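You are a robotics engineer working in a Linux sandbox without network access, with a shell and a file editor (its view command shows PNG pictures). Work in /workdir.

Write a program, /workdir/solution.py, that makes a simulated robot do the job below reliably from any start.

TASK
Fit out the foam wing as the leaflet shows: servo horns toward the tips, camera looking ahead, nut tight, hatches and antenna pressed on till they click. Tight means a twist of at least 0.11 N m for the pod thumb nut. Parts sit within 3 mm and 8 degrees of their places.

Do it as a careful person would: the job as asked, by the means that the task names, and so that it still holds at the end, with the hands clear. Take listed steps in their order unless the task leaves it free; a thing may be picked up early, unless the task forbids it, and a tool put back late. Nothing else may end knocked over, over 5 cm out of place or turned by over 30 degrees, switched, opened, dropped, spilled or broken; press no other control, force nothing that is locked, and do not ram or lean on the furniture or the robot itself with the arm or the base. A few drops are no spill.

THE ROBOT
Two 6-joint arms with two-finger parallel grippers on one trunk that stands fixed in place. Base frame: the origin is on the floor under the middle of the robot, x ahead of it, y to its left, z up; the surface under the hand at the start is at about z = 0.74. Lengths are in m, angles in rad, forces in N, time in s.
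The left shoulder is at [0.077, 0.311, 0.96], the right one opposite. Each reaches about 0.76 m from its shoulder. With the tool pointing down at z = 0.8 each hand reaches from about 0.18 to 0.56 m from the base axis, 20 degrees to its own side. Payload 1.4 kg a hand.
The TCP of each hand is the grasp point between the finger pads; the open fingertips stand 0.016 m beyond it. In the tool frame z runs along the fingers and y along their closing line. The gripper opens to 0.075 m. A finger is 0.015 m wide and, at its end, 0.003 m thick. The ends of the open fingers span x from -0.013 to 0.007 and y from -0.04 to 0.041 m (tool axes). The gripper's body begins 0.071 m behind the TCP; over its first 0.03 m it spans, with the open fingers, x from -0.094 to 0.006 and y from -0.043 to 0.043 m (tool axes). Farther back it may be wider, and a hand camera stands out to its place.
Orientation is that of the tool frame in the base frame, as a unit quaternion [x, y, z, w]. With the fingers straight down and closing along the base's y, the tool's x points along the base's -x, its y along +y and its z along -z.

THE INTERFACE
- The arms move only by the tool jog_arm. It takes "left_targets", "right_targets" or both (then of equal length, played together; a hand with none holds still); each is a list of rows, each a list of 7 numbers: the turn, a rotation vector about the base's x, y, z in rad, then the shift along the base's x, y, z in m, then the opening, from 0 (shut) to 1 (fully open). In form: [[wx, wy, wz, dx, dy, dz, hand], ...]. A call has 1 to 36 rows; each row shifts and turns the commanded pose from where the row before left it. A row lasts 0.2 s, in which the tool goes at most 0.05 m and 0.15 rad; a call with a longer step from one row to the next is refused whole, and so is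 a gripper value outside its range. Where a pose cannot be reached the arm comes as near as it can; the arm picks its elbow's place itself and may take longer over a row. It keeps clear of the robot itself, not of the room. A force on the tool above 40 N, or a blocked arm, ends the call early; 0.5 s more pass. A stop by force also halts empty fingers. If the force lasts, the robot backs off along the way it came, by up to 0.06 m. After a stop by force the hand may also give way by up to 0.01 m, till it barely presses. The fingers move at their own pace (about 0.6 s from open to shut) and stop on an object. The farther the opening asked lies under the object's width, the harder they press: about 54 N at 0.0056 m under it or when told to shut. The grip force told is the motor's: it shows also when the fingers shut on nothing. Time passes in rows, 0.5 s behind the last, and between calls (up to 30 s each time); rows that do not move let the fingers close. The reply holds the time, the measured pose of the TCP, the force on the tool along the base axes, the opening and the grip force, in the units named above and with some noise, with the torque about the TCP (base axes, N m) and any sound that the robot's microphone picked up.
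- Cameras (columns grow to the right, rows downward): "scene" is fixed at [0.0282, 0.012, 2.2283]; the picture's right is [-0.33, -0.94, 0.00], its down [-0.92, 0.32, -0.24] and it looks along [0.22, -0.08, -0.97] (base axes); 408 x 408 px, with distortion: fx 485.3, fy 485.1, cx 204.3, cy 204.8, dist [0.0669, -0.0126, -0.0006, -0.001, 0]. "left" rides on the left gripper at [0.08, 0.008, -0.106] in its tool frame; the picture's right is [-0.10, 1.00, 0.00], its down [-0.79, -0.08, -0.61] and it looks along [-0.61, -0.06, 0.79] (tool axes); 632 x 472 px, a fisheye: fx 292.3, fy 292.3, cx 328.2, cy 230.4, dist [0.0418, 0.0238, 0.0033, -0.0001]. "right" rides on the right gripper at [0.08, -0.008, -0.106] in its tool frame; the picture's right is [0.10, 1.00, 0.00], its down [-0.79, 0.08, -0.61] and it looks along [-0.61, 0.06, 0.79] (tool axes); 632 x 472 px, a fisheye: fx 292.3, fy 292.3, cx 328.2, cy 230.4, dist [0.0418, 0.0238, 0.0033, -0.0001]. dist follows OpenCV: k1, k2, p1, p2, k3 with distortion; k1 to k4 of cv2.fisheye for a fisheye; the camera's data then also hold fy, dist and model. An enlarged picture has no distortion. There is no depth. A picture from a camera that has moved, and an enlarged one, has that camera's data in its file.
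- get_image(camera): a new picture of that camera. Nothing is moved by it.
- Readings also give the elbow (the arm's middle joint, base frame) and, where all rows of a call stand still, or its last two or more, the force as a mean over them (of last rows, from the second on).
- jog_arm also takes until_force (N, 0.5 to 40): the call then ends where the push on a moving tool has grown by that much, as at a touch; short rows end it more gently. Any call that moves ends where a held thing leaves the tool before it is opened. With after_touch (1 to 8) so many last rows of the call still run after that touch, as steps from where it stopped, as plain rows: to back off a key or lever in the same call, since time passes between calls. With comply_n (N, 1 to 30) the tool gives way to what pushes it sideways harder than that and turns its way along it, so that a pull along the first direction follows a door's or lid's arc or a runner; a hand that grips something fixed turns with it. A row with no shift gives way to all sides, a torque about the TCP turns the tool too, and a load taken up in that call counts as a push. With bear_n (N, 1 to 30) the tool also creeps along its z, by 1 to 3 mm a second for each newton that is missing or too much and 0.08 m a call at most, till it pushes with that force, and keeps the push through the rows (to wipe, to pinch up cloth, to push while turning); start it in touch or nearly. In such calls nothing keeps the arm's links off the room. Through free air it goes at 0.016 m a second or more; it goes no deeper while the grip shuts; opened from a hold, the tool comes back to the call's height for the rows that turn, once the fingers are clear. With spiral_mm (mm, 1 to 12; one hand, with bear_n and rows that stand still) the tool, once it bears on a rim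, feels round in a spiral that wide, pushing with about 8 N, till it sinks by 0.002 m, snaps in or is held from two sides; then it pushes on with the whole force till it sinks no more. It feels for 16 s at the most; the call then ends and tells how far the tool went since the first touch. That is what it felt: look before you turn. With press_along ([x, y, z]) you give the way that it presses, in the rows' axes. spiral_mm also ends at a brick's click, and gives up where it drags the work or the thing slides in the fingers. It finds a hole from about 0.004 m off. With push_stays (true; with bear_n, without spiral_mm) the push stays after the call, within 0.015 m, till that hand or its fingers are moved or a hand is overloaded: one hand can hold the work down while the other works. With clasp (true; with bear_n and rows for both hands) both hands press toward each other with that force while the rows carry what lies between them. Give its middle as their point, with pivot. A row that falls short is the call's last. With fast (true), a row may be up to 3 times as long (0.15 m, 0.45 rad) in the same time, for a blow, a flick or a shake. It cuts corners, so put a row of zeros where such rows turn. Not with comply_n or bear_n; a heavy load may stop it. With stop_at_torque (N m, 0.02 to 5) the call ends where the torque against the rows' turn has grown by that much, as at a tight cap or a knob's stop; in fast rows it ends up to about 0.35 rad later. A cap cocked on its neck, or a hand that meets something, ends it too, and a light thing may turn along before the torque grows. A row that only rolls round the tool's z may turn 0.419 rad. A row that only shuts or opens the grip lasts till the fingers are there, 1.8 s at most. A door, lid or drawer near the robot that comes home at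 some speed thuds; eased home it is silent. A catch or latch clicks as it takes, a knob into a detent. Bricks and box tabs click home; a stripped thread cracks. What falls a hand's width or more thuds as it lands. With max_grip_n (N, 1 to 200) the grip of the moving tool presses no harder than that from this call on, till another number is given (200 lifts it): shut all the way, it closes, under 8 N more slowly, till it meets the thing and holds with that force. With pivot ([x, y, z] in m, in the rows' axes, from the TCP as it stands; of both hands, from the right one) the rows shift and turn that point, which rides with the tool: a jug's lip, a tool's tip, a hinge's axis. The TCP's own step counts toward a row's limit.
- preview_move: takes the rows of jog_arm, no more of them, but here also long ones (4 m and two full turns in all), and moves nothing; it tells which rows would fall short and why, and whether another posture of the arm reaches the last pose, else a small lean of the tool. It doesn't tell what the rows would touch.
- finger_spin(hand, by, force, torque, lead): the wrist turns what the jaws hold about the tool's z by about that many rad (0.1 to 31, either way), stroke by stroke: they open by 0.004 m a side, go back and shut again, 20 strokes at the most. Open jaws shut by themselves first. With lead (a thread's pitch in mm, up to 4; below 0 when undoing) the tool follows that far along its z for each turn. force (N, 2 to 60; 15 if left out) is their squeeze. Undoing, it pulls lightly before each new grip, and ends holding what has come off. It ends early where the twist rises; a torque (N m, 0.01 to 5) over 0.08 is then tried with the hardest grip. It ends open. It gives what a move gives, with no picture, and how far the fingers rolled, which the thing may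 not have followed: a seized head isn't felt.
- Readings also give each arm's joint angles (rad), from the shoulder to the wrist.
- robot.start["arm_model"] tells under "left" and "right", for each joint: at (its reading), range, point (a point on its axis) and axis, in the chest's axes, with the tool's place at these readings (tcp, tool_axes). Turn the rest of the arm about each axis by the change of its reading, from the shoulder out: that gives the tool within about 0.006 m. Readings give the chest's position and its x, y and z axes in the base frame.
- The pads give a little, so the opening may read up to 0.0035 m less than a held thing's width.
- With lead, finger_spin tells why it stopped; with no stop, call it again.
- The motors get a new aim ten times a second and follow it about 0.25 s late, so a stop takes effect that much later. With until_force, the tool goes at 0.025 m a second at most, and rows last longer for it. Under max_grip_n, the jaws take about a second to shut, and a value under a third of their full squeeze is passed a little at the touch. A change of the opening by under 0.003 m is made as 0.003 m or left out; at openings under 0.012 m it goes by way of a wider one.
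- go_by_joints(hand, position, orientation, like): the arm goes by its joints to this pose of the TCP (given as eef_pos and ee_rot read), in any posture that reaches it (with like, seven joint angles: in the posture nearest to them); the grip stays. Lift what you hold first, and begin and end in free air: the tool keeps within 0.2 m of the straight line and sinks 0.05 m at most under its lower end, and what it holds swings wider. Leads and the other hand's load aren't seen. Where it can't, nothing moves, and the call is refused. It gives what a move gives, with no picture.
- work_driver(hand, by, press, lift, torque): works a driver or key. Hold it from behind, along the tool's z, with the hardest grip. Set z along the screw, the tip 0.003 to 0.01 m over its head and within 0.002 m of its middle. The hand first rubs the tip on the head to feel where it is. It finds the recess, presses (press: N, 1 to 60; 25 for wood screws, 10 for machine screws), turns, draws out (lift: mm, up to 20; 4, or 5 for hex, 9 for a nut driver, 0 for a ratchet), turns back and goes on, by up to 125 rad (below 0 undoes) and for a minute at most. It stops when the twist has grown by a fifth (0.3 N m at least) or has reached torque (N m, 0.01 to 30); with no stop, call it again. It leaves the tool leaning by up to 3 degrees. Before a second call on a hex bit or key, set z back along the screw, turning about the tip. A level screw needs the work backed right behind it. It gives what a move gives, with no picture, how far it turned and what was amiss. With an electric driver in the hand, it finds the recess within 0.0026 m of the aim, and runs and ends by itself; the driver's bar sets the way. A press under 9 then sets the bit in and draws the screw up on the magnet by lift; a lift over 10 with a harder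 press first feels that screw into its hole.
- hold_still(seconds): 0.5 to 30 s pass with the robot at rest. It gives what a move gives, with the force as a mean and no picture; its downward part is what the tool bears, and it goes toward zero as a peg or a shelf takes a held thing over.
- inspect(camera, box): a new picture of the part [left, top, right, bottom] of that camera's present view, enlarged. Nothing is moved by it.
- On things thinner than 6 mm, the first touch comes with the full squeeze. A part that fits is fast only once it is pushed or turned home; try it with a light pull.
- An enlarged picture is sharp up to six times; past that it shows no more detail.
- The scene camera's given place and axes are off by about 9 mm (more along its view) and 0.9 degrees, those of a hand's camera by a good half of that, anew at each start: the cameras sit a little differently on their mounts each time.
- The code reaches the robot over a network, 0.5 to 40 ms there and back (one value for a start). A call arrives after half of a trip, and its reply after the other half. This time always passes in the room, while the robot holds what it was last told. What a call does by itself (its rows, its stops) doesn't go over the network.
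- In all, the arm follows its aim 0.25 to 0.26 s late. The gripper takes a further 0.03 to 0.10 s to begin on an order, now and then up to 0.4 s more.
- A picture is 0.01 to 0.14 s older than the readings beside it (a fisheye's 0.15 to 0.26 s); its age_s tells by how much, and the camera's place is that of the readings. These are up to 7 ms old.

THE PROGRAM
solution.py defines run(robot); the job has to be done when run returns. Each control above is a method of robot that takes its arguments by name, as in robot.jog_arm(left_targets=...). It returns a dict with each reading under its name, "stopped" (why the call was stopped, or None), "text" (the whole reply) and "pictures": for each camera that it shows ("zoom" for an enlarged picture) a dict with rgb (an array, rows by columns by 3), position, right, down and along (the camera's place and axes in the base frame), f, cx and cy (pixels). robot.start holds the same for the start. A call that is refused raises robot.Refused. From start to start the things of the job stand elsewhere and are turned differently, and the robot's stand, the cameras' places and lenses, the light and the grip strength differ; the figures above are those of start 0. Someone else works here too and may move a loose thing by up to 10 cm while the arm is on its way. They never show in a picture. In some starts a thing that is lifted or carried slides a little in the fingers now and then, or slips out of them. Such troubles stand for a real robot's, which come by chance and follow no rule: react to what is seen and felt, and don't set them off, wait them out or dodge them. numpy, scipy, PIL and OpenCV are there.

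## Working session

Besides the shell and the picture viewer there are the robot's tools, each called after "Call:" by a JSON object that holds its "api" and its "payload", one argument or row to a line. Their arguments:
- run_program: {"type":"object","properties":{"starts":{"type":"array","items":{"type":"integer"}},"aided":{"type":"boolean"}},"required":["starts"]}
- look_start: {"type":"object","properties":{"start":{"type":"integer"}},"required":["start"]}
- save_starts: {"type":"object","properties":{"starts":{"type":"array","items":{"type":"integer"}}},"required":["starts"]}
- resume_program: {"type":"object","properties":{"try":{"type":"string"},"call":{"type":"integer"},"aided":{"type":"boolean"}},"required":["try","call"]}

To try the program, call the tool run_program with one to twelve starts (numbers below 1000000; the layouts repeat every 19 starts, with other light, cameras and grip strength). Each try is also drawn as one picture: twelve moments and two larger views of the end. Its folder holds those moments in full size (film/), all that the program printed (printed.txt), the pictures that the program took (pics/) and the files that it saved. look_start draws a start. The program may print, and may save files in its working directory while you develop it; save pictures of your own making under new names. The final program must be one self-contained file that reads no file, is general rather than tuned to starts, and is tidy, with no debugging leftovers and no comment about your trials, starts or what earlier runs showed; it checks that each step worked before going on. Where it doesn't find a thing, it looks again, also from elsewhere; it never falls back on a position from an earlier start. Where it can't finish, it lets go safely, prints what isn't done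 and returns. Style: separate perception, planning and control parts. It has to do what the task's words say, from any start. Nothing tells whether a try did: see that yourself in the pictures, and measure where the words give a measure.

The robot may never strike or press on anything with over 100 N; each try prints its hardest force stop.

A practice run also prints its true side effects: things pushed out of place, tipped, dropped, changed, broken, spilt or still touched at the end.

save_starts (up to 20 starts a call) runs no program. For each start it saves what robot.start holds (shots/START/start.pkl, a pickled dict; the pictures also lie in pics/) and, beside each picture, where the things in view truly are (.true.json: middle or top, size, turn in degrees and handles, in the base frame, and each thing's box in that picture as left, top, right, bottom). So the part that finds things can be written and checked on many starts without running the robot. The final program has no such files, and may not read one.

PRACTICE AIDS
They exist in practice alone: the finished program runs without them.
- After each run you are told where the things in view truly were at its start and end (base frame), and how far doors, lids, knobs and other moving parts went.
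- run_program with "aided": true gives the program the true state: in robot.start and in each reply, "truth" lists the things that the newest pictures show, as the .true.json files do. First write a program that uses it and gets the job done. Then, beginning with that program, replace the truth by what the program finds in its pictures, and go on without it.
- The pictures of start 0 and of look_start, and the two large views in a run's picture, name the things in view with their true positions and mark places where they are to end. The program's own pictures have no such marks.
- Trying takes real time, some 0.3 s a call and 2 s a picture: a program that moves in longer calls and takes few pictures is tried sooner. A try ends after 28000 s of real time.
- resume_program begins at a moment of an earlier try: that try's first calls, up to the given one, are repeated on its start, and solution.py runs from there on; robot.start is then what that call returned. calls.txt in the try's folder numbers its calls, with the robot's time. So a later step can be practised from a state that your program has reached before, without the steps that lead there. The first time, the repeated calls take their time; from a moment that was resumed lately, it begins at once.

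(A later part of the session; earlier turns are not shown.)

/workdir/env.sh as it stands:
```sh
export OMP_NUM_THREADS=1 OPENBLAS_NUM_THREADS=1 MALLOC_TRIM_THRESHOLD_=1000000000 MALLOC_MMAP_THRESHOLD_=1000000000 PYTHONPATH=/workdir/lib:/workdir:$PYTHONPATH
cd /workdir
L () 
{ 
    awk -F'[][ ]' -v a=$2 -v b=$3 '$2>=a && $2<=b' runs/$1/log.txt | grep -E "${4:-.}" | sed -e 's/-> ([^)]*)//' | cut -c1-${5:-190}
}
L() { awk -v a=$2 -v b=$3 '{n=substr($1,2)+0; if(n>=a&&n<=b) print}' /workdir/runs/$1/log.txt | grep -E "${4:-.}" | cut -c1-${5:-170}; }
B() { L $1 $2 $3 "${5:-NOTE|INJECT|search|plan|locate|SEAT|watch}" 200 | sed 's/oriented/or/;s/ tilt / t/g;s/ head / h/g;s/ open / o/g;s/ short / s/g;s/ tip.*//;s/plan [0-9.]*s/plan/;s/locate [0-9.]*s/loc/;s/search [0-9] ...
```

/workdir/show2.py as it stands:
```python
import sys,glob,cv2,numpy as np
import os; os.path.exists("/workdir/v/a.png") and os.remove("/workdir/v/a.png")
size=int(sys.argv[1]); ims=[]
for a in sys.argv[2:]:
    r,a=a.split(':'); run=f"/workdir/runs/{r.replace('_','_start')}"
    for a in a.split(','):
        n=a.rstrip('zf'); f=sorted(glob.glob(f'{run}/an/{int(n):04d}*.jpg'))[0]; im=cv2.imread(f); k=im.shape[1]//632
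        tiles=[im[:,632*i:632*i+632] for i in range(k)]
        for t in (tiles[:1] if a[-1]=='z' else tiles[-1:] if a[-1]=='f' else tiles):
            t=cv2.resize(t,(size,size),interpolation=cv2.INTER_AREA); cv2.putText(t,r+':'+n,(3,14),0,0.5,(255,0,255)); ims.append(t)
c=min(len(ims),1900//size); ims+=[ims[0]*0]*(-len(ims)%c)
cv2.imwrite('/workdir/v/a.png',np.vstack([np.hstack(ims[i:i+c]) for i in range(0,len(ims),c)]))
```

```bash
cd /workdir; cat src/e_search.py; sed -n 60,172p src/h_arm.py
```

```text
# ======================================================================================
# Perception: searching a view for the wing, the trays and the parts
# ======================================================================================


@dataclass
class View:
    """The pictures that one hand's camera took from one place."""
    pictures: list
    camera: np.ndarray          # the camera's pose in the base frame, as well as it is known
    blockers: list              # the hand and its load, as (shape, pose in the camera's frame, margin)
    hand: str = None
    read: np.ndarray = None     # the tool's pose as the arm read it

    def behind(self, things):
        """The same view, less what these (shape, pose) cover."""
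        extra = [(shape, inv(self.camera) @ frame, 0) for shape, frame in things]
        return View(self.pictures, self.camera, self.blockers + extra, self.hand, self.read)

    def colours(self, points, blur=0.7):
        """The colours at points of the base frame, and whether these are in sight."""
        local = apply(inv(self.camera), points).reshape(-1, points.shape[-2], 3)
        colours, shown = np.zeros(local.shape, np.float32), np.zeros(local.shape[:2], bool)
        for picture in sorted(self.pictures, key=lambda picture: picture.focal[0]):
            holds = picture.holds(local, 1)
            colours[holds] = picture.sample(local, blur)[holds]
            shown |= holds
        return colours.reshape(points.shape), (shown & self.unblocked(local)).reshape(points.shape[:-1])

    def free(self):
        """A map over the directions of sight: 1 where the blockers leave the view free."""
        mask = np.ones((640, 640), np.uint8)
        for shape, frame, _ in self.blockers:
            for solid in shape.solids:
                ends = solid.corners[solid.edges[:, :2]]
                points = np.vstack([ends[:, 0] + t * (ends[:, 1] - ends[:, 0]) for t in (0, 0.3, 0.7, 1)])
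                cv2.fillConvexPoly(mask, cv2.convexHull(sight_map(apply(frame, points)).round().astype(np.int32)), 0)
        return cv2.erode(mask, None)

    def unblocked(self, local):
        return cv2.remap(self.free, sight_map(local), None, cv2.INTER_NEAREST) > 0

    def fit(self, shape, frame, covariance, reaches, blockers=(), prior=None):
        """Like fit_shape, with all poses in the base frame."""
        back = inv(self.camera)
        blockers = self.blockers + [(other, back @ place, margin) for other, place, margin in blockers]
        fit = fit_shape(self.pictures, shape, back @ frame, covariance, reaches, blockers,
                        None if prior is None else back @ prior)
        fit.frame = self.camera @ fit.frame
        return fit


def sight_map(points):
    rays = unit(points)
    return (320 + 420 * rays[..., :2] / (1 + rays[..., 2:])).astype(np.float32)


WORK_AREA = (40, 860, -800, 800)
CELL = 5.0


def table_grid(height, cell):
    """Points on a level plane over the work area; rows run along x and columns along y."""
    x, y = np.meshgrid(np.arange(*WORK_AREA[:2], cell), np.arange(*WORK_AREA[2:], cell), indexing="ij")
    return np.stack([x, y, np.full_like(x, height)], -1)


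def top_view(view, height, cell=CELL):
    colours, shown = view.colours(table_grid(height, cell), 1.0)
    return colour_features(colours), shown


def best_placement(evidence, patterns, headings):
    """Slides and turns patterns over maps of evidence; gives the best pose on the table and its score."""
    size, best = len(patterns[0]), (np.eye(4), -1.0)
    for angle in headings:
        spin = cv2.getRotationMatrix2D((size // 2, size // 2), np.degrees(angle), 1)
        score = sum(cv2.filter2D(layer.astype(np.float32), -1, cv2.warpAffine(pattern, spin, (size, size)),
                                 borderType=cv2.BORDER_CONSTANT) for layer, pattern in zip(evidence, patterns))
        row, column = np.unravel_index(score.argmax(), score.shape)
        if score[row, column] > best[1]:
            best = shift(WORK_AREA[0] + row * CELL, WORK_AREA[2] + column * CELL, TABLE) @ turn(Z, angle), score[row, column]
    return best


def pattern_grid(radius):
    steps = np.arange(-int(radius / CELL), int(radius / CELL) + 1) * CELL
    return np.meshgrid(steps, steps, indexing="ij")


def balanced(inside, outside):
    return (inside / inside.sum() - outside / outside.sum()).astype(np.float32)


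def search_wing(view):
    """A rough pose of the wing from its foam and its orange stripes, with a score up to 1."""
    x, y = pattern_grid(270)
    span = np.abs(y)
    body = (span < 220) & (x > leading_edge(span)) & (x < trailing_edge(span)) | (span < 22) & (np.abs(x) < 140)
    orange = body & (span > 52) & ((x > hinge_line(span)) | (np.abs(span - 173) < 13))
    around = cv2.dilate(body.astype(np.uint8), None, iterations=4) > body
    features, shown = top_view(view, TABLE + 14)
    evidence = [colour_match(features, colour) * shown for colour in ("foam", "orange")]
    patterns = [balanced(body & ~orange, around) / 2, balanced(orange, (body | around) & ~orange) / 2]
    return best_placement(evidence, patterns, np.arange(-180, 180, 7.5) * DEG)


def search_tray(view, wing, side):
    """A rough pose of a tray on one side of the wing from its outline, with a score up to 1."""
    x, y = pattern_grid(200)
    inset = np.minimum(TRAY.high[0] - np.abs(x), TRAY.high[1] - np.abs(y))
    features, shown = top_view(view, TABLE + RIM)
    shown &= side * apply(inv(wing), table_grid(TABLE, CELL))[..., 1] > 0
    evidence = (colour_match(features, "tray") - colour_match(features, "table")) * shown
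    pattern = balanced((inset > 0) & (inset < 20), (inset < 0) & (inset > -20)) / 2
    return best_placement([evidence], [pattern], np.arange(-90, 90, 5) * DEG)


def search_leaflet(view, wing):
    """The pose of the leaflet's foot, which is looked for behind the wing, with a score up to 1."""
    x, y = pattern_grid(260)
    card, before = (x > 0) & (x < 30) & (np.abs(y) < 200), (x < 0) & (x > -30) & (np.abs(y) < 230)
    beside = (x > 0) & (x < 30) & (np.abs(np.abs(y) - 240) < 15)
    features, shown = top_view(view, TABLE)
    behind = apply(inv(wing), table_grid(TABLE, CELL))[..., 0] > 150
    evidence = (1 - 2 * colour_match(features, "table")) * shown * behind
    return best_placement([evidence], [balanced(card, before | beside) / 2], heading(wing) + np.arange(-30, 31, 3) * DEG)


def table_outline(top):
    """A mask over a top view: the hull of the table top that shows in it."""
    features, shown = top
    bare = cv2.morphologyEx(((colour_match(features, "table") > 0.7) & shown).astype(np.uint8), cv2.MORPH_OPEN, np.ones((9, 9)))
    if bare.any():
        cv2.fillConvexPoly(bare, cv2.convexHull(cv2.findNonZero(bare)), 1)
    return bare > 0


def colour_map(features, shown, colour, cell):
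    """Where a colour shows in a picture with cells of this size.  Amid foam, white has to be brighter than that."""
    match = (colour_match(features, colour) * shown).astype(np.float32)
    if colour == "white":
        area, share, light = (cv2.GaussianBlur(np.float32(layer), (0, 0), 20 / cell) + 1e-6
                              for layer in (shown, match, match * features[0]))
        match *= 1 - ramp(share / area, 0.3, 0.5) * ramp(features[0] - light / share, 0.13, 0.04)
    return match


def colour_spots(top, cell, kind, favour, count):
    """Places (x, y) in a top view that have about as much of a kind's colour as that part would show.
    `favour` is a map of where the part is to be expected."""
    features, shown = top
    match = colour_map(features, shown, kind.colour, cell)
    radius = max(0.3 * kind.spot_size[1], 3) / cell
    strength = cv2.GaussianBlur(match, (0, 0), radius) - cv2.GaussianBlur(match, (0, 0), 3 * radius)
    if kind.rodlike:
        strength = cv2.GaussianBlur(np.maximum(strength, 0), (0, 0), kind.spot_size[2] / 5 / cell) * 8
    peaks = np.argwhere((strength > 0.04) & (strength >= cv2.dilate(strength, None, iterations=int(2 * radius) + 1)))
    peaks = peaks[np.argsort(-(strength * favour)[tuple(peaks.T)])[:count]]
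    return peaks * cell + (WORK_AREA[0], WORK_AREA[2])


class Patch:
    """A small picture around a line of sight, in which a part's silhouette is tried in many poses."""

    def __init__(self, view, kind, point, slack):
        self.kind, self.eye = kind, view.camera[:3, 3]
        radius = np.linalg.norm(kind.shape.corners - kind.spot, axis=1).max()
        self.cell = min(kind.shape.extent / 14, 2.5)
        self.half, self.slack = int(1.12 * radius / self.cell) + 3, int(slack / self.cell) + 1
        self.across = unit(np.cross(point - self.eye, view.camera[:3, 1]))
        self.upward = unit(np.cross(point - self.eye, self.across))
        steps = np.arange(-self.half - self.slack, self.half + self.slack + 1) * self.cell
        self.points = point + steps[:, None, None] * self.upward + steps[:, None] * self.across
        colours, shown = view.colours(self.points, 1.0)
        features = colour_features(colours)
        self.colours = np.array([solid.colour for solid in kind.shape.solids] + [""])
        self.matches = {colour: colour_map(features, shown, colour, self.cell) for colour in set(self.colours[:-1])}
        self.amid_foam = np.mean(colour_match(features, "foam") * shown) > 0.3 * shown.mean()
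        self.rays = unit(self.points[self.slack:-self.slack, self.slack:-self.slack] - self.eye)

    def scores(self, frame):
        """For each shift of the silhouette, how well the colours in it fit and those around it do not."""
        back = inv(frame)
        rays = self.rays.reshape(-1, 3) @ back[:3, :3].T
        painted = self.colours[self.kind.shape.paint(apply(back, self.eye), rays)].reshape(self.rays.shape[:2])
        inside = (painted != "").astype(np.uint8)
        near = cv2.dilate(inside, None)
        total, weights = 0, 1e-6
        for colour, match in self.matches.items():
            mine = (painted == colour).astype(np.uint8)
            around = cv2.dilate(mine, None, iterations=3) > np.where(inside, cv2.dilate(mine, None), near)
            if mine.sum() > 2 and around.any():
                weight = math.sqrt(mine.sum()) * (0.1 if colour == "white" and self.amid_foam else 1)
                total = total + weight * cv2.matchTemplate(match, balanced(mine, around), cv2.TM_CCORR)
                weights += weight
        return total / weights + np.zeros((2 * self.slack + 1,) * 2)

    def best_shift(self, frame):
        """The best score, and the pose slid along the table to where it is reached."""
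        scores = self.scores(frame)
        row, column = np.unravel_index(scores.argmax(), scores.shape)
        centre = apply(frame, self.kind.spot)
        ray = centre + self.cell * ((row - self.slack) * self.upward + (column - self.slack) * self.across) - self.eye
        return scores[row, column], shift(*(self.eye + ray * (centre[2] - self.eye[2]) / ray[2] - centre)) @ frame


def colour_score(view, kind, frame):
    return Patch(view, kind, apply(frame, kind.spot), 0).scores(frame).max()


def poses_near(view, kind, point, floor, down, slack):
    """Poses of a part near a line of sight with `down` pointing down, best first, each with its colour score."""
    eye, height = view.camera[:3, 3], apply(kind.resting(down, 0, 0, 0, floor), kind.spot)[2]
    spot = eye + (point - eye) * (height - eye[2]) / (point[2] - eye[2])
    patch = Patch(view, kind, spot, slack)
    period = 2 * np.pi / (kind.turns if abs(down[2]) > 0.99 else 1)
    angles = np.linspace(0, period, math.ceil(period * patch.half / 4.5), endpoint=False)
    tried = [patch.best_shift(kind.resting(down, angle, *spot[:2], floor)) for angle in angles]
    peaks = [this for number, this in enumerate(tried)
             if this[0] >= max(tried[number - 1][0], tried[(number + 1) % len(tried)][0])]
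    return sorted(peaks, key=lambda entry: -entry[0])


def resting_doubt(kind, frame, slide, spin, lift, lean):
    """The covariance of a lying part's pose: in mm and degrees along the table, then off it."""
    carry = adjoint(inv(frame) @ shift(*apply(frame, kind.centre)) @ turn(Z, math.atan2(frame[1, 1], frame[0, 1])))
    return carry @ spread((slide, slide, lift), (min(lean, 1) if kind.rodlike else lean, lean, spin)) @ carry.T


def levelled(kind, frame):
    """A lying part's pose without the leans that are too slight to be told from none."""
    up, half = frame[2, :3].copy(), (kind.shape.high - kind.shape.low) / 2
    up[np.abs(up) < np.maximum(0.05, np.minimum(1 / np.maximum(half, half[np.abs(up).argmax()]), 0.2))] = 0
    return frame @ shift(*kind.shape.middle) @ turn(np.cross(unit(up), frame[2, :3])) @ shift(*-kind.shape.middle)


def grounded(kind, frame, floor, eye, within=3):
    """The pose of a part, slid along the line of sight onto the floor unless it is well over that."""
    excess, sight = apply(frame, kind.shape.corners)[:, 2].min() - floor, frame[:3, 3] - eye
    return shift(*-excess * sight / sight[2]) @ frame if excess < within else frame


def settle_on_edges(view, kind, frame, blockers=()):
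    """Fits a part near a resting pose, letting it lean only where the edges ask for that.
    Gives how likely it is that the part is there, from 0 to 1, and its pose."""
    reach = np.clip(np.linalg.norm(view.camera[:3, 3] - frame[:3, 3]) / 300, 0.6, 1.2) * np.array([4, 2, 1.2])
    fit = view.fit(kind.shape, frame, resting_doubt(kind, frame, 4, 8, 1.5, 1), reach, blockers)
    if 0.25 < fit.support < 0.72:
        leaning = view.fit(kind.shape, fit.frame, resting_doubt(kind, fit.frame, 4, 8, 4, 10), np.r_[reach[0], reach], blockers)
        fit = leaning if leaning.support > fit.support + 0.07 else fit
    return max(colour_score(view, kind, fit.frame), 0) ** 0.5 * fit.support, levelled(kind, fit.frame)


CERTAIN, SURE, LIKELY = 0.66, 0.56, 0.42      # scores of a part that has been seen
PRINT = 0.12                                    # the least contrast of lettering


def identify(view, kind, point, floor, slack, thorough=False):
    """The likeliest pose of a part near a line of sight, as settle_on_edges gives it."""
    best = (0.0, None)
    for down in kind.rests:
        for colour, frame in poses_near(view, kind, point, floor, down, slack)[:2]:
            edge_on = kind.thin and kind.turns == 1 and abs(unit(view.camera[:3, 3] - point) @ frame[:3, 1]) < 0.2
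            if colour > 0.25 and not edge_on:
                score, frame = settle_on_edges(view, kind, frame)
                best = max(best, (score * (1 if down[2] < -0.99 else 0.88), frame), key=lambda entry: entry[0])
        if best[0] > (0.85 if thorough else SURE):
            break
    return best


def lettering_contrast(view, kind, frame):
    """How strongly print shows where a part in this pose has its lettering, or None if that is out of sight."""
    a, b = kind.lettering
    x, y = np.meshgrid(np.arange(-a, a, 0.4), np.arange(-b, b, 0.4))
    points = apply(frame, np.stack([x, y, np.full_like(x, kind.shape.high[2])], -1))
    colours, shown = view.colours(points)
    if unit(view.camera[:3, 3] - points.mean((0, 1))) @ frame[:3, 2] < 0.3 or shown.mean() < 0.7:
        return None
    brightness = np.log(colours + 10)
    detail = np.abs(brightness - cv2.GaussianBlur(brightness, (0, 0), 4)).max(-1)
    return float(np.percentile(detail[shown], 75))
    def tool(self, angles):
        points, axes = self.joints(angles)
        z, roll = axes[..., 5, :], angles[..., 5:]
        x = np.cos(roll) * axes[..., 4, :] + np.sin(roll) * np.cross(z, axes[..., 4, :])
        result = np.zeros(angles.shape[:-1] + (4, 4)) + np.eye(4)
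        result[..., :3, :3] = np.stack([x, np.cross(z, x), z], -1)
        result[..., :3, 3] = points[..., 5, :] - result[..., :3, :3] @ self.centre
        return result

    def screws(self, tool):
        """One column for each joint: the small step in the base frame that a turn of it makes."""
        points, axes = self.joints(self.angles(tool))
        return np.vstack([np.cross(points, axes).T, axes.T])

    def links(self, tool):
        """Centres of spheres of LINK_RADIUS that cover the forearm and the wrist."""
        points, _ = self.joints(self.angles(tool))
        return np.array([[1, 0, 0], [0.75, 0.25, 0], [0.5, 0.5, 0], [0.25, 0.75, 0], [0, 1, 0], [0, 0, 1]]) @ points[..., 2:5, :]


def level_axes(yaw):
    cosine, sine = np.cos(yaw), np.sin(yaw)
    return np.stack([cosine, sine, 0 * yaw], -1), np.stack([-sine, cosine, 0 * yaw], -1)


def leaning(out, angle):
    """The direction that leans from upright toward `out` by an angle."""
    return np.sin(angle)[..., None] * out + np.cos(angle)[..., None] * Z


LINK_RADIUS = 48.0


@functools.lru_cache(maxsize=64)
def hand_spheres(opening):
    """Rows of (x, y, z, radius) in the tool's frame that cover the fingers, the gripper and its camera."""
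    sections, rows = np.array(FINGER_SECTIONS)[::-1].T, []
    for z in (16, 14.5, 12, 9, 5, 0, -5, -12, -20, -30, -42, -55, -66):
        back, inner, outer = (np.interp(z, sections[0], column) for column in sections[1:])
        for x in np.linspace(back, 4 if z == TIP else 5.6, math.ceil((5.6 - back) / (3.5 if z >= 5 else 9)) + 1):
            rows += [(x, sign * (opening / 2 + y), z, 0) for y in (inner, outer) for sign in (1, -1)]
    rows += [(x, y, -84, 20) for x in (-80, -56, -32, -8) for y in (-30, 0, 30)]
    rows += [(-44, 0, z, 42) for z in (-125, -160)] + [(82, y, -123, 17) for y in (-13, 13)] + [(x, 0, -128, 16) for x in (45, 10)]
    return np.array(rows)


HAND_CORNERS = np.array([(x, y * side, z) for side in (1, -1) for x, y, z in (
    (5.6, 24, -14), (5.6, 41, -55), (-70, 37, -45), (-90, 41, -60), (4, 43, -95), (-94, 43, -95), (-44, 38, -140), (96, 14, -119))])


def room_to_shelf(tools):
    """How far a half-open hand is from the robot's own trunk; 50 stands for far."""
    room, near = np.full(tools.shape[:-2], 50.0), np.asarray(tools[..., 0, 3] < 345)
    points = carried(tools[near], HAND_CORNERS)[:, :, None]
    beyond = np.maximum([solid.low for solid in SHELF.solids] - points, points - [solid.high for solid in SHELF.solids])
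    room[near] = np.linalg.norm(np.maximum(beyond, 0), axis=-1).min((1, 2))
    return room


def carried(tools, points):
    """Points of the tool's frame in the base frame, for a stack of poses."""
    return points @ np.swapaxes(tools[..., :3, :3], -1, -2) + tools[..., None, :3, 3]


def arm_obstacles(kinematics, tool, opening):
    """An arm as a list of (shape, pose)."""
    links = kinematics.links(tool)
    centres = [*links, *np.linspace(kinematics.base, links[0], 4, endpoint=False)]
    return [(fingers(round(opening)), tool), (HAND_BACK, tool)] + [(LINK, shift(*centre)) for centre in centres]


HAND_BACK = Shape([box(-82, -6, -38, 38, -200, -101, "black"), box(-6, 112, -24, 24, -150, -92, "black")], spacing=1000)
LINK = Shape([lathe([(44, -72), (75, -31), (75, 31), (44, 72)], "black", sides=8)], spacing=1000)


class Obstacles:
    """The table and some shapes on or over it."""

    def __init__(self, things):
        self.things = list(things)

    def plus(self, things):
        return Obstacles(self.things + list(things))

    def room(self, centres, radii, enough):
        """For each set of spheres in a stack, the least gap to anything, up to `enough`."""
        points, radii = centres.reshape(-1, 3), np.broadcast_to(radii, centres.shape[:-1]).ravel()
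        room = np.minimum(points[:, 2] - radii - TABLE, enough)
        low, high = points - (radii + enough)[:, None], points + (radii + enough)[:, None]
        lowest, highest = low.min(0), high.max(0)
        for shape, frame in self.things:
            corners = apply(frame, shape.corners)
            if np.any(corners.min(0) > highest) or np.any(corners.max(0) < lowest):
                continue
            near = np.flatnonzero(low[:, 2] < corners[:, 2].max())
            near = near[np.all((low[near] < corners.max(0)) & (high[near] > corners.min(0)), 1)]
            local = apply(inv(frame), points[near])
            for solid in shape.solids:
                outside = np.maximum(solid.low - local, local - solid.high).max(1)
                close = np.flatnonzero(outside - radii[near] < room[near])
                distance = np.maximum((local[close] @ solid.normals.T - solid.offsets).max(1), outside[close])
                room[near[close]] = np.minimum(room[near[close]], distance - radii[near[close]])
        return room.reshape(centres.shape[:-1]).min(-1)

    def room_for_arm(self, kinematics, tools, opening, enough, load=None):
        """The same for an arm in a stack of poses; `load` is the (shape, pose in the tool) of what it holds."""
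        spheres = hand_spheres(round(opening, 1))
        if load:
            spheres = np.vstack([spheres, np.pad(apply(load[1], load[0].skin), ((0, 0), (0, 1)))])
        centres = np.concatenate([carried(tools, spheres[:, :3]), kinematics.links(tools)], -2)
        return self.room(centres, np.r_[spheres[:, 3], [LINK_RADIUS] * 6], enough)
```

```bash
cd /workdir; source env.sh; type B | head -12; type L | head; B 033_start106 140 195 40 '' 170
```

```text
B is a function
B () 
{ 
    L $1 $2 $3 "${5:-NOTE|INJECT|search|plan|locate|SEAT|watch}" 200 | sed 's/oriented/or/;s/ tilt / t/g;s/ head / h/g;s/ open / o/g;s/ short / s/g;s/ tip.*//;s/plan [0-9.]*s/plan/;s/locate [0-9.]*s/loc/;s/search [0-9]*s/srch/;s/ [0-9]*s\]/]/;s/ yaw / y/;s/TRUE/T/' | cut -c1-${6:-125} | head -${4:-25}
}
L is a function
L () 
{ 
    awk -v a=$2 -v b=$3 '{n=substr($1,2)+0; if(n>=a&&n<=b) print}' /workdir/runs/$1/log.txt | grep -E "${4:-.}" | cut -c1-${5:-170}
}
[147] SEAT battery True out 1.5 0.83 (0.2 0.3 0.9 | -0.3 0.8 -0.2) T (-61.0 0.0 24.0) y1 t0 z [12, 36]
[147] plan motor driver motor driver 1.2 left t0 h-58 o24 s0.0 > left t0 h-89 o19 s4.5
[151] loc motor driver True 0.79 (-0.2 0.2 0.0 | -0.0 0.0 -0.4) up 1.00 or True
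[157] INJECT motor driver 8 11 wing (78.8 6.1 113.0)
[158] NOTE the motor driver slipped out of the fingers
[161] srch motor:0.71
[161] plan motor driver motor driver 1.2 left t0 h75 o24 s0.0 > left t0 h-90 o19 s4.5
[164] loc motor driver True 0.79 (-0.6 0.1 0.3 | -0.0 -0.0 0.6) up 1.00 or True
[185] SEAT motor driver True out -0.2 0.87 (-0.2 0.0 -0.3 | -0.1 -0.1 -0.5) T (75.1 0.5 27.0) y179 t0 z [19, 34]
[185] plan motor pod motor pod 0.3 left t15 h-1 o31 s0.0 > left t15 h1 o26 s0.0
[188] loc pod False 0.87 (0.0 0.0 0.0 | 0.0 0.0 0.0) up 1.00 or False
[188] srch pod:0.58
[188] plan motor pod motor pod 0.3 left t15 h12 o31 s0.0 > left t15 h1 o26 s0.0
[191] loc pod False 0.58 (0.0 0.0 0.0 | 0.0 0.0 0.0) up 1.00 or True
[191] srch pod:0.00
[194] srch pod:0.52
```

```bash
cd /workdir; cat lib/devrun.py; cat dev_drop.sh; grep -n "COLOURS" -A32 src/d_fit.py | head -70
```

```text
"""development wrapper: logging, annotated pictures, checkpoints"""
import core, re, os, traceback, glob, resource
from cal import *
from core import Rig, Arm, Job
T0=time.time(); ST=dict(calls=0,t=0,n=0,rig=None,verbose=True)
def log(*a):
    with open('log.txt','a') as f: print(f"[{ST['calls']} {ST['t']:.0f}s]",*a,file=f)
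def guarded(fn):
    def run(robot):
        try: fn(robot)
        except Exception: log(traceback.format_exc()); print('CRASH',traceback.format_exc()[-300:])
    return run
def f6(s): return '('+' '.join(f'{x:.1f}' for x in s[:3])+' | '+' '.join(f'{x/DEG:.1f}' for x in s[3:])+')'
def f3(s): return '('+' '.join(f'{x:.1f}' for x in s)+')'
def wrap_method(cls,name):
    def deco(fn):
        orig=getattr(cls,name); setattr(cls,name,lambda self,*a,**k:fn(orig,self,*a,**k))
    return deco
@wrap_method(Rig,'call')
def _(orig,rig,control,**k):
    if time.time()-T0>ST.get('cap',3600): raise SystemError('time cap')
    ST['calls']+=1; r=orig(rig,control,**k)
    if 't' in r: ST['t']=r['t']
    if 'truth' in r: ST['truth']=r['truth']
    if control not in('get_image','inspect'):
        h=k.get('hand') or ('left' if 'left_targets' in k else 'right'); a=rig.arms[h]; rows=np.array(k.get(h+'_targets',[[0]*7]))
        extra=[l for l in r['text'].split('\n') if not l.startswith(('left_','right_','t:','chest','truth')) and 'joints allow' not in l]
        log(h[0].upper(),control[:6] if control!='jog_arm' else f'{len(rows)}r',f3(rows[:,3:6].sum(0)*1000),'->',f3(a.tool[:3,3]),'F',f3(a.force),f'w{a.width:.1f}','Tz %.2f'%r[h+'_wrist_torque'][2] if 'stop_at_torque' in k else '',rel(h),{x:y for x,y in k.items() if 'targets' not in x} or '',re.sub(r'stops so far.*? N','',' '.join(extra))[:400])
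    return r
def snapshot(view,scene,tag='',extra=[]):
    items=[(WING,scene.wing)]*('wing' in scene.calibration.known)+[(TRAY,f) for _,f in scene.trays()]+scene.lying()+extra
    items=[(s,inv(view.camera)@f) for s,f in items]; p=scene.load(view.hand); ims=[]
    for pic in view.pictures:
        im=draw(pic,items,1,view.blockers)
        own=[(b[0],b[1]) for b in view.blockers]
        im=draw(pic,own[:1],1,view.blockers[1:],im=im); im=draw(pic,own[1:],1,view.blockers[:1],im=im)
        ims.append(np.pad(im,((0,632-im.shape[0]),(0,632-im.shape[1]),(0,0))) if im.shape[0]<632 else im[:632,:632])
    os.makedirs('an',exist_ok=True); cv2.imwrite(f"an/{ST['calls']:04d}{tag}.jpg",np.hstack(ims)[...,::-1],[cv2.IMWRITE_JPEG_QUALITY,88])
@wrap_method(Scene,'observe')
def _(orig,scene,hand,shots,opening,others):
    p=scene.load(hand); before=p and p.frame; C=scene.calibration; read=camera_pose(shots[-1])@inv(scene.nominal_mounts[hand]); rel0=inv(scene.wing)@C.tool(hand,read)
    os.makedirs('obs',exist_ok=True); pickle.dump((scene,hand,[{k:v for k,v in s.items() if k!='rgb'}|{'rgb':cv2.imencode('.jpg',s['rgb'][...,::-1],[1,97])[1]} for s in shots],opening,others),open(f"obs/{ST['calls']:04d}.pkl",'wb'))
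    v=orig(scene,hand,shots,opening,others); rel1=inv(scene.wing)@C.tool(hand,read); ST['view']=v
    log('look',hand[0].upper(),'wing' if scene.wing_seen else 'NO WING',f6(np.r_[rel1[:3,3]-rel0[:3,3],rotvec(rel1@inv(rel0))]),*(['load %.2f'%p.score,f6(as_step(p.frame@inv(before))),rel(hand),true_rel(p.name,ST['seat'].frame[:3,3]) if rel(hand) else ''] if p else []))
    snapshot(v,scene); return v
@wrap_method(Scene,'locate')
def _(orig,scene,view,part,*a,**k):
    b=scene.where(part); t=time.time(); ok=orig(scene,view,part,*a,**k); log('locate %.1fs'%(time.time()-t),part.name,ok,'%.2f'%part.score,f6(as_step(inv(b)@scene.where(part))),'up %.2f'%scene.where(part)[2,2],'oriented',part.oriented)
    snapshot(view,scene); return ok
_lc=core.lettering_contrast
def lc(view,kind,frame):
    c=_lc(view,kind,frame)
    if c is not None: log('lettering',kind.colour,'up %.1f'%frame[2,2],'%.3f'%c)
    return c
core.lettering_contrast=lc
@wrap_method(Scene,'check_seat')
def _(orig,scene,view,part):
    r=orig(scene,view,part); log('SEAT',part.seat.name,r,'out %.1f'%standing_out(part,part.kind.shape.corners).max(),'%.2f'%part.score,f6(misfit(part.kind,part.seat,part.frame)),true_rel(part.name,part.seat.frame[:3,3])); snapshot(view,scene); return r
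@wrap_method(Scene,'watch_load')
def _(orig,scene,view,part,tool):
    b=part.frame; r=orig(scene,view,part,tool); log('watch',r,f6(as_step(inv(PADS)@part.frame@inv(b)@PADS))); snapshot(view,scene,extra=[(part.kind.shape,tool@part.frame)]); return r
@wrap_method(Scene,'search')
def _(orig,scene,view,parts,*a,**k):
    t=time.time(); orig(scene,view,parts,*a,**k); log('search %.0fs'%(time.time()-t),' '.join(f"{p.name[:5]}:{p.score:.2f}"+('*' if p.bearer and p.frame[2,2]<0.95 else '') for p in parts)); snapshot(view,scene)
def tl(h): return '%s tilt %.0f head %.0f open %.0f short %.1f'%(h.hand,np.arccos(min(-h.tool[2,2],1))/DEG,heading(h.tool@inv(DOWNWARD))/DEG,h.opening,h.short)
@wrap_method(Planner,'plan')
def _(orig,pl,part,seat,*a,**k):
    t=time.time(); c=orig(pl,part,seat,*a,**k)
    log('plan %.1fs'%(time.time()-t),seat.name,c.seat.name if c.seat else 'table','%.1f'%c.cost,*([tl(c.take),'>',tl(c.leave),'tip',f3(apply(c.take.grasp,(0,0,TIP))),'w',c.take.width] if c.take else [])); return c
Job.note=lambda job,e:log("NOTE",e,*([] if isinstance(e,Trouble) else ["Error",traceback.format_exc()]))
def rel(h):
    job=ST.get('job'); p=job and job.scene.load(h)
    if not p or not ST.get('seat'): return ''
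    m=min((job.misfit(job.arms[h],p,s) for s in SEATS if s.kind==p.name),key=lambda m:np.linalg.norm(m[:3]))
    return 'rel '+f6(m) if np.linalg.norm(m[:2])<30 else ''
def checkpoint(job,tag):
    rig=job.rig; robot,rig.robot=rig.robot,None; reply=rig.reply; rig.reply={k:v for k,v in reply.items() if k!='pictures'}
    os.makedirs('cp',exist_ok=True); pickle.dump(job,open(f"cp/{ST['calls']:04d}_{tag.replace(' ','_')}.pkl",'wb')); rig.robot=robot
    log('=====',tag,'real %.0fs cpu %.0fs mem %d'%(time.time()-T0,time.process_time(),resource.getrusage(0).ru_maxrss/1024))
@wrap_method(Job,'fit')
def _(orig,job,seat,*a,**k):
    checkpoint(job,seat.name); ST['seat']=seat; ST['job']=job; return orig(job,seat,*a,**k)
def resume(robot,path):
    job=pickle.load(open(path,'rb')); job.rig.robot=robot; ST['calls']=int(os.path.basename(path)[:4])
    if 'left_eef_pos' in robot.start: job.rig.reply=robot.start
    for p in job.scene.parts:
        if p.seat: p.seat=seat(p.seat.name)
    job.done=[seat(s.name) for s in job.done]; ST['job']=job
    return job
def seat(name): return next(s for s in SEATS if s.name==name)
def true_rel(kind,near=None):
    T=ST.get('truth')
    if not T: return ''
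    w=next((t for t in T if t['name']=='foam wing'),None) or ST.get('wing_truth')
    if not w: return 'no wing'
    ST['wing_truth']=w; W=shift(w['centre'][0]*1000,w['centre'][1]*1000,740)@turn(Z,(w['yaw']+90)*DEG)
    c=[t for t in T if NAMES.get(t['name'])==kind]
    if not c: return 'not in truth'
    t=min(c,key=lambda t:np.linalg.norm(apply(inv(W),np.array(t['centre'])*1000)-(near if near is not None else 0)))
    return 'TRUE %s yaw %.0f tilt %.0f z %s'%(f3(apply(inv(W),np.array(t['centre'])*1000)+(2,0,0)),wrap(t['yaw']-w['yaw'],360),t['tilt'],[round(z*1000-740) for z in t['foot_top_z']])
@wrap_method(Job,'hover')
def _(orig,job,arm,part,seat):
    r=orig(job,arm,part,seat)
    if seat.fit in('thread','clips','post','slot'): checkpoint(job,'over '+seat.name)
    return r
@wrap_method(Job,'run_down')
def _(orig,job,arm,part,height,*a):
    checkpoint(job,'nut %.1f'%height)
    r=orig(job,arm,part,height,*a); log('run_down',r); return r
@wrap_method(Arm,'travel')
def _(orig,arm,goal):
    part=arm.rig.scene.load(arm.hand); drops=ST.get('drop',[])
    if part and part.name in drops and gap(arm.tool,goal)[0]>120 and (route:=arm.route(goal)) is not None:
        drops.remove(part.name); steps=arm.steps_through(route,arm.ROW_SHIFT,arm.ROW_TURN); rng=ST['rng']
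        k=int(rng.integers(min(2,len(steps)-1),max(min(9,len(steps)),1)))
        rows=[[*map(float,s[3:]),*(float(v)/1000 for v in s[:3]),0 if i<k else min((arm.width+14)/75,1)] for i,s in enumerate(steps[:k+2])]
        arm.rig.call('jog_arm',**{arm.hand+'_targets':rows}); log('INJECT',part.name,k,len(steps),'wing',f3(apply(inv(arm.rig.scene.wing),arm.tool[:3,3])))
        arm.set_opening(0)
    return orig(arm,goal)
#!/bin/bash
# dev_drop.sh 'python expr: list of seat indices' cap ; every listed kind is dropped once
cat > /workdir/solution.py <<EOT
import sys,os; sys.path[:0]=['/workdir/lib','/workdir']; os.environ['OMP_NUM_THREADS']=os.environ['OPENBLAS_NUM_THREADS']='1'
from devrun import *
START=int(os.getcwd().split('start')[-1])
@guarded
def run(robot):
    ST['cap']=${2:-3600}; job=Job(Rig(robot)); ST['job']=job; job.persist(job.survey,3); job.persist(job.arrange,1)
    todo=[SEATS[i] for i in $1]; ST['drop']=[s.kind for s in todo]; ST['rng']=np.random.default_rng(START)
    Job.tighten=lambda job,part,seat: job.examine(part) or True
    bad=[s.name for s in todo if not job.fit(s)]
    checkpoint(job,'end'); job.persist(job.withdraw,3)
    print('NOT DONE',bad)
EOT
```

```bash
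cd /workdir; source env.sh; L 033_start106 147 188 '^\[[0-9]+ [0-9]+s\] [LR] ' 120 | awk '{ $2=""; print }' | cut -c1-110 | head -32; grep -n "def colour_features" -A45 src/*.py | cut -d- -f3- | head -70
```

```text
[148  R 15r (2.4 -534.3 137.0) -> (266.2 -507.1 961.5) F (0.2 -0.3 -0.4) w56.4
[149  L 13r (-14.4 -127.8 -143.0) -> (255.3 374.7 819.1) F (0.2 -0.3 0.3) w24.1
[152  L 2r (1.6 1.1 -38.5) -> (255.9 374.8 785.4) F (-1.3 0.7 1.2) w24.1
[153  L 3r (-0.3 0.1 -12.6) -> (255.8 374.1 771.7) F (-1.3 0.8 -1.0) w24.1
[154  L 2r (-0.1 0.8 -4.9) -> (255.4 374.7 767.0) F (-0.9 -0.5 -0.3) w24.1
[155  L 1r (0.0 0.0 0.0) -> (256.1 374.5 766.6) F (0.6 0.8 -0.5) w13.9
[156  L 4r (0.2 0.0 45.0) -> (254.1 375.3 810.1) F (-0.9 -1.0 -0.3) w13.9
[157  L 10r (150.5 -328.2 40.5) -> (405.4 39.2 853.0) F (-1.9 2.7 -0.5) w27.9 rel (3.7 5.4 70.9 | -0.3 -0.1 0.
[158  L 1r (0.0 0.0 0.0) -> (405.5 38.5 853.2) F (-0.5 -0.8 -0.7) w0.0 rel (3.9 4.7 71.1 | -0.5 -0.1 0.1)
[159  L 7r (-5.2 -7.5 -5.2) -> (398.4 31.3 846.7) F (-1.2 1.2 -0.6) w75.1
[162  L 15r (74.3 142.5 -25.0) -> (476.0 177.5 820.1) F (0.2 -0.8 -0.2) w23.8
[165  L 3r (-1.3 0.3 -42.3) -> (475.3 177.3 779.5) F (0.6 0.7 -0.6) w23.8
[166  L 2r (-0.2 -0.2 -9.8) -> (474.4 178.5 768.2) F (-1.6 -0.2 1.4) w23.8
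[167  L 2r (0.8 -1.4 -4.5) -> (476.1 176.8 764.9) F (0.6 -0.7 0.5) w23.8
[168  L 1r (-0.9 0.3 -1.2) -> (474.9 176.7 763.5) F (0.6 0.5 -0.3) w23.8
[169  L 1r (0.0 0.0 0.0) -> (474.7 176.7 763.2) F (-0.1 0.5 -0.4) w13.9
[170  L 3r (0.1 -0.0 45.0) -> (473.0 176.6 804.0) F (0.8 -0.1 -0.2) w13.9
[171  L 23r (-66.7 -141.1 6.1) -> (405.0 32.9 815.4) F (-2.1 1.5 -0.1) w13.9 rel (1.0 0.6 33.6 | 0.0 0.4 0.1)
[174  L 4r (2.4 -4.3 -13.4) -> (407.3 28.6 799.5) F (0.5 0.0 -0.6) w13.9 rel (-2.7 -3.1 17.9 | -6.8 14.6 0.2)
[177  L 3r (0.6 2.5 -5.7) -> (408.7 29.5 794.5) F (0.1 0.0 0.2) w13.9 rel (-1.3 -3.7 13.0 | -7.4 14.6 -0.6)
[178  L 3r (-0.7 1.7 -5.3) -> (407.3 31.1 787.5) F (0.1 0.3 0.9) w13.9 rel (-2.8 -2.0 6.0 | -7.3 14.7 -0.6)
[179  L 4r (4.7 4.0 1.2) -> (410.2 35.4 788.9) F (-1.0 0.9 0.7) w13.9 rel (0.1 2.2 7.4 | -7.3 15.0 -0.5)
[180  L 4r (1.9 0.0 -0.2) -> (411.5 36.5 789.2) F (-1.9 1.5 -0.4) w13.9 rel (1.3 3.3 7.7 | -7.3 15.2 -0.5)
[181  L 5r (-5.7 -1.5 -3.4) -> (408.3 33.9 783.8) F (-0.1 -0.6 -0.4) w13.9 rel (4.1 3.4 1.2 | -0.4 0.2 -0.3)
[182  L 1r (0.0 0.0 0.0) -> (407.4 34.0 783.6) F (0.1 -0.1 0.8) w37.1
[183  L 4r (0.4 -0.1 45.0) -> (407.1 35.8 826.9) F (0.4 -0.2 -0.4) w37.1
[186  L 12r (24.5 349.1 -0.7) -> (443.2 388.5 830.8) F (0.1 -0.9 1.3) w30.9
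src/d_fit.py:12:def colour_features(rgb):
    """Log brightness, saturation and hue of balanced colours."""
    logs = np.log(np.maximum(rgb, 0) + np.float32(10))
    a = (logs[..., 0] - logs[..., 1]) * np.float32(0.7071)
    b = (logs[..., 0] + logs[..., 1] - 2 * logs[..., 2]) * np.float32(0.4082)
    return logs.mean(-1), np.hypot(a, b), np.degrees(np.arctan2(b, a))


def colour_lean(features, colour):
    """How much a colour leans toward the named one; a step of 1 is a clear difference."""
    brightness, saturation, hue = features
    if colour in HUES:
        centre, tolerance, usual = HUES[colour]
        match = np.exp(-0.5 * (wrap(hue - centre, 360) / (1.5 * tolerance)) ** 2)
        glare = 8 * np.maximum(brightness - GLARE, -0.15) if colour == "yellow" else 0
        return 4 * np.minimum(saturation / usual, 1.3) * match + glare
    if colour == "black":
        return -4 * brightness - 5 * saturation
    if colour == "hollow":
        return -7 * brightness
    if colour == "tan":
        return 3 * brightness
    if colour == "foam":
        return 2 * brightness - 6 * saturation
    return 4 * brightness - 8 * saturation


def ramp(values, zero, one):
    return np.clip((values - zero) / (one - zero), 0, 1)


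def colour_match(features, colour):
    """From 0 to 1, how well a colour fits the named one."""
    brightness, saturation, hue = features
    if colour in HUES:
        centre, tolerance, usual = HUES[colour]
        match = ramp(np.abs(wrap(hue - centre, 360)), 1.7 * tolerance, 0.9 * tolerance)
        bleached = 0.75 * ramp(brightness, GLARE, GLARE + 0.08) * ramp(np.abs(hue - 88), 16, 10) if colour == "yellow" else 0
        match = match * ramp(saturation / (1 - bleached), 0.3 * usual, 0.55 * usual)
        return match * ramp(saturation, 2.6 * usual, 1.8 * usual) if usual < 0.3 else match
    warm = ramp(np.abs(hue - 65), 45, 25)
    if colour == "black":
        return ramp(brightness, 4.7, 4.35) * ramp(saturation - 0.17 * warm, 0.2, 0.12)
    if colour == "tan":
        return ramp(brightness, 4.6, 5.0) * warm * ramp(saturation, 0.08, 0.15) * ramp(saturation, 0.55, 0.4)
    if colour == "foam":
```

```bash
cd /workdir; source env.sh; python3 show2.py 400 033_106:151f,161f,164f,188f,191f,194f; ls runs/033_start106; grep -i -E "tray|moved|someone|push" runs/033_start106/*.txt | grep -v "^runs/033_start106/log" | cut -c1-260 | head
```

```text
an
calls.txt
cp
film
film.png
log.txt
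obs
pics
printed.txt
solution.py
```

View /workdir/v/a.png

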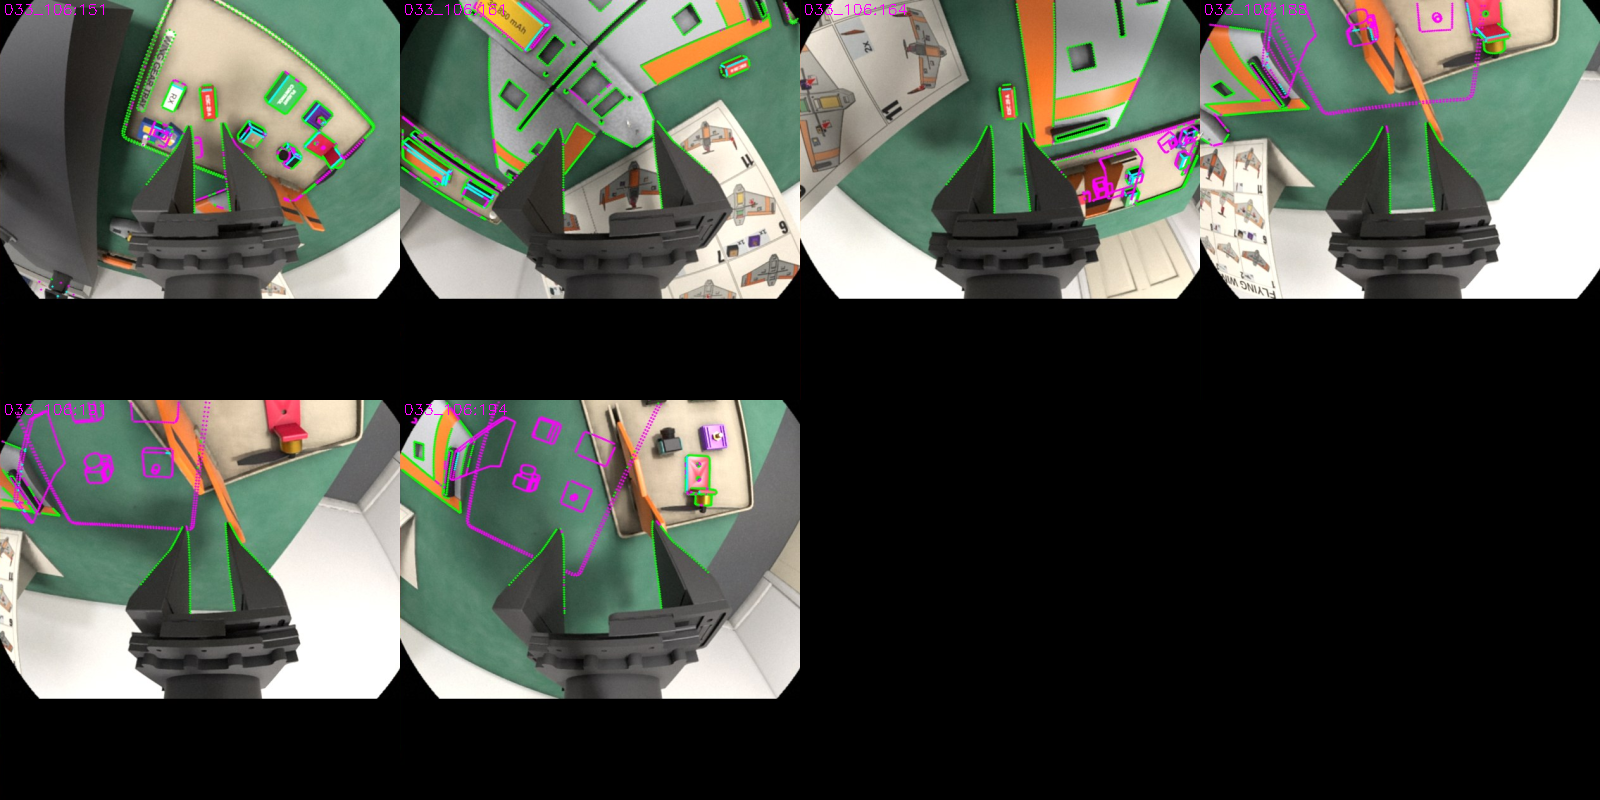

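```bash
cd /workdir; source env.sh; ls runs/033_start106/an | tr '\n' ' ' | cut -c1-400; ls runs/033_start106/film; python3 - <<'E'
import cv2,numpy as np,glob
a=cv2.imread('runs/033_start106/an/0164.jpg')[:472,-632:]; b=cv2.imread('runs/033_start106/an/0173.jpg')[:472,-632:]; c=cv2.imread('runs/033_start106/an/0185.jpg')[:472,-632:]
cv2.imwrite('v/a.png',np.hstack([a,b,c]))
E
L 033_start106 157 186 'look' 150
```

```text
0004.jpg 0008.jpg 0012.jpg 0016.jpg 0020.jpg 0024.jpg 0028.jpg 0031.jpg 0039.jpg 0041.jpg 0049.jpg 0052.jpg 0062.jpg 0065.jpg 0068.jpg 0071.jpg 0074.jpg 0082.jpg 0092.jpg 0096.jpg 0102.jpg 0106.jpg 0116.jpg 0119.jpg 0130.jpg 0132.jpg 0135.jpg 0147.jpg 0151.jpg 0161.jpg 0164.jpg 0173.jpg 0176.jpg 0185.jpg 0188.jpg 0191.jpg 0194.jpg 0197.jpg 0200.jpg 0203.jpg 0206.jpg 0209.jpg 0212.jpg 0215.jpg 0218
00_0s.png
01_35s.png
02_63s.png
03_90s.png
04_119s.png
05_156s.png
06_216s.png
07_273s.png
08_348s.png
09_442s.png
10_559s.png
11_657s.png
[161 267s] look L wing (-2.0 2.5 -2.9 | 0.7 0.2 0.0)
[164 272s] look L wing (-0.2 -0.3 1.9 | -0.5 -0.1 -0.1)
[173 285s] look L wing (0.7 2.7 -1.7 | 0.6 -0.2 0.3) load 0.86 (0.8 -0.1 0.9 | 0.0 0.8 0.0) rel (1.7 4.7 31.0 | 1.5 0.2 0.4) TRUE (78.0 7.0 58.0) yaw 
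[176 287s] look L wing (-0.0 -1.4 -0.3 | -0.1 -0.2 -0.3) load 0.88 (0.2 -0.0 -0.1 | -0.0 -0.5 -0.0) rel (-2.7 -4.5 17.7 | -7.4 14.5 -0.1) TRUE (76.0 -
[185 297s] look L wing (-5.9 -4.5 0.1 | 0.0 0.3 -1.0)
```

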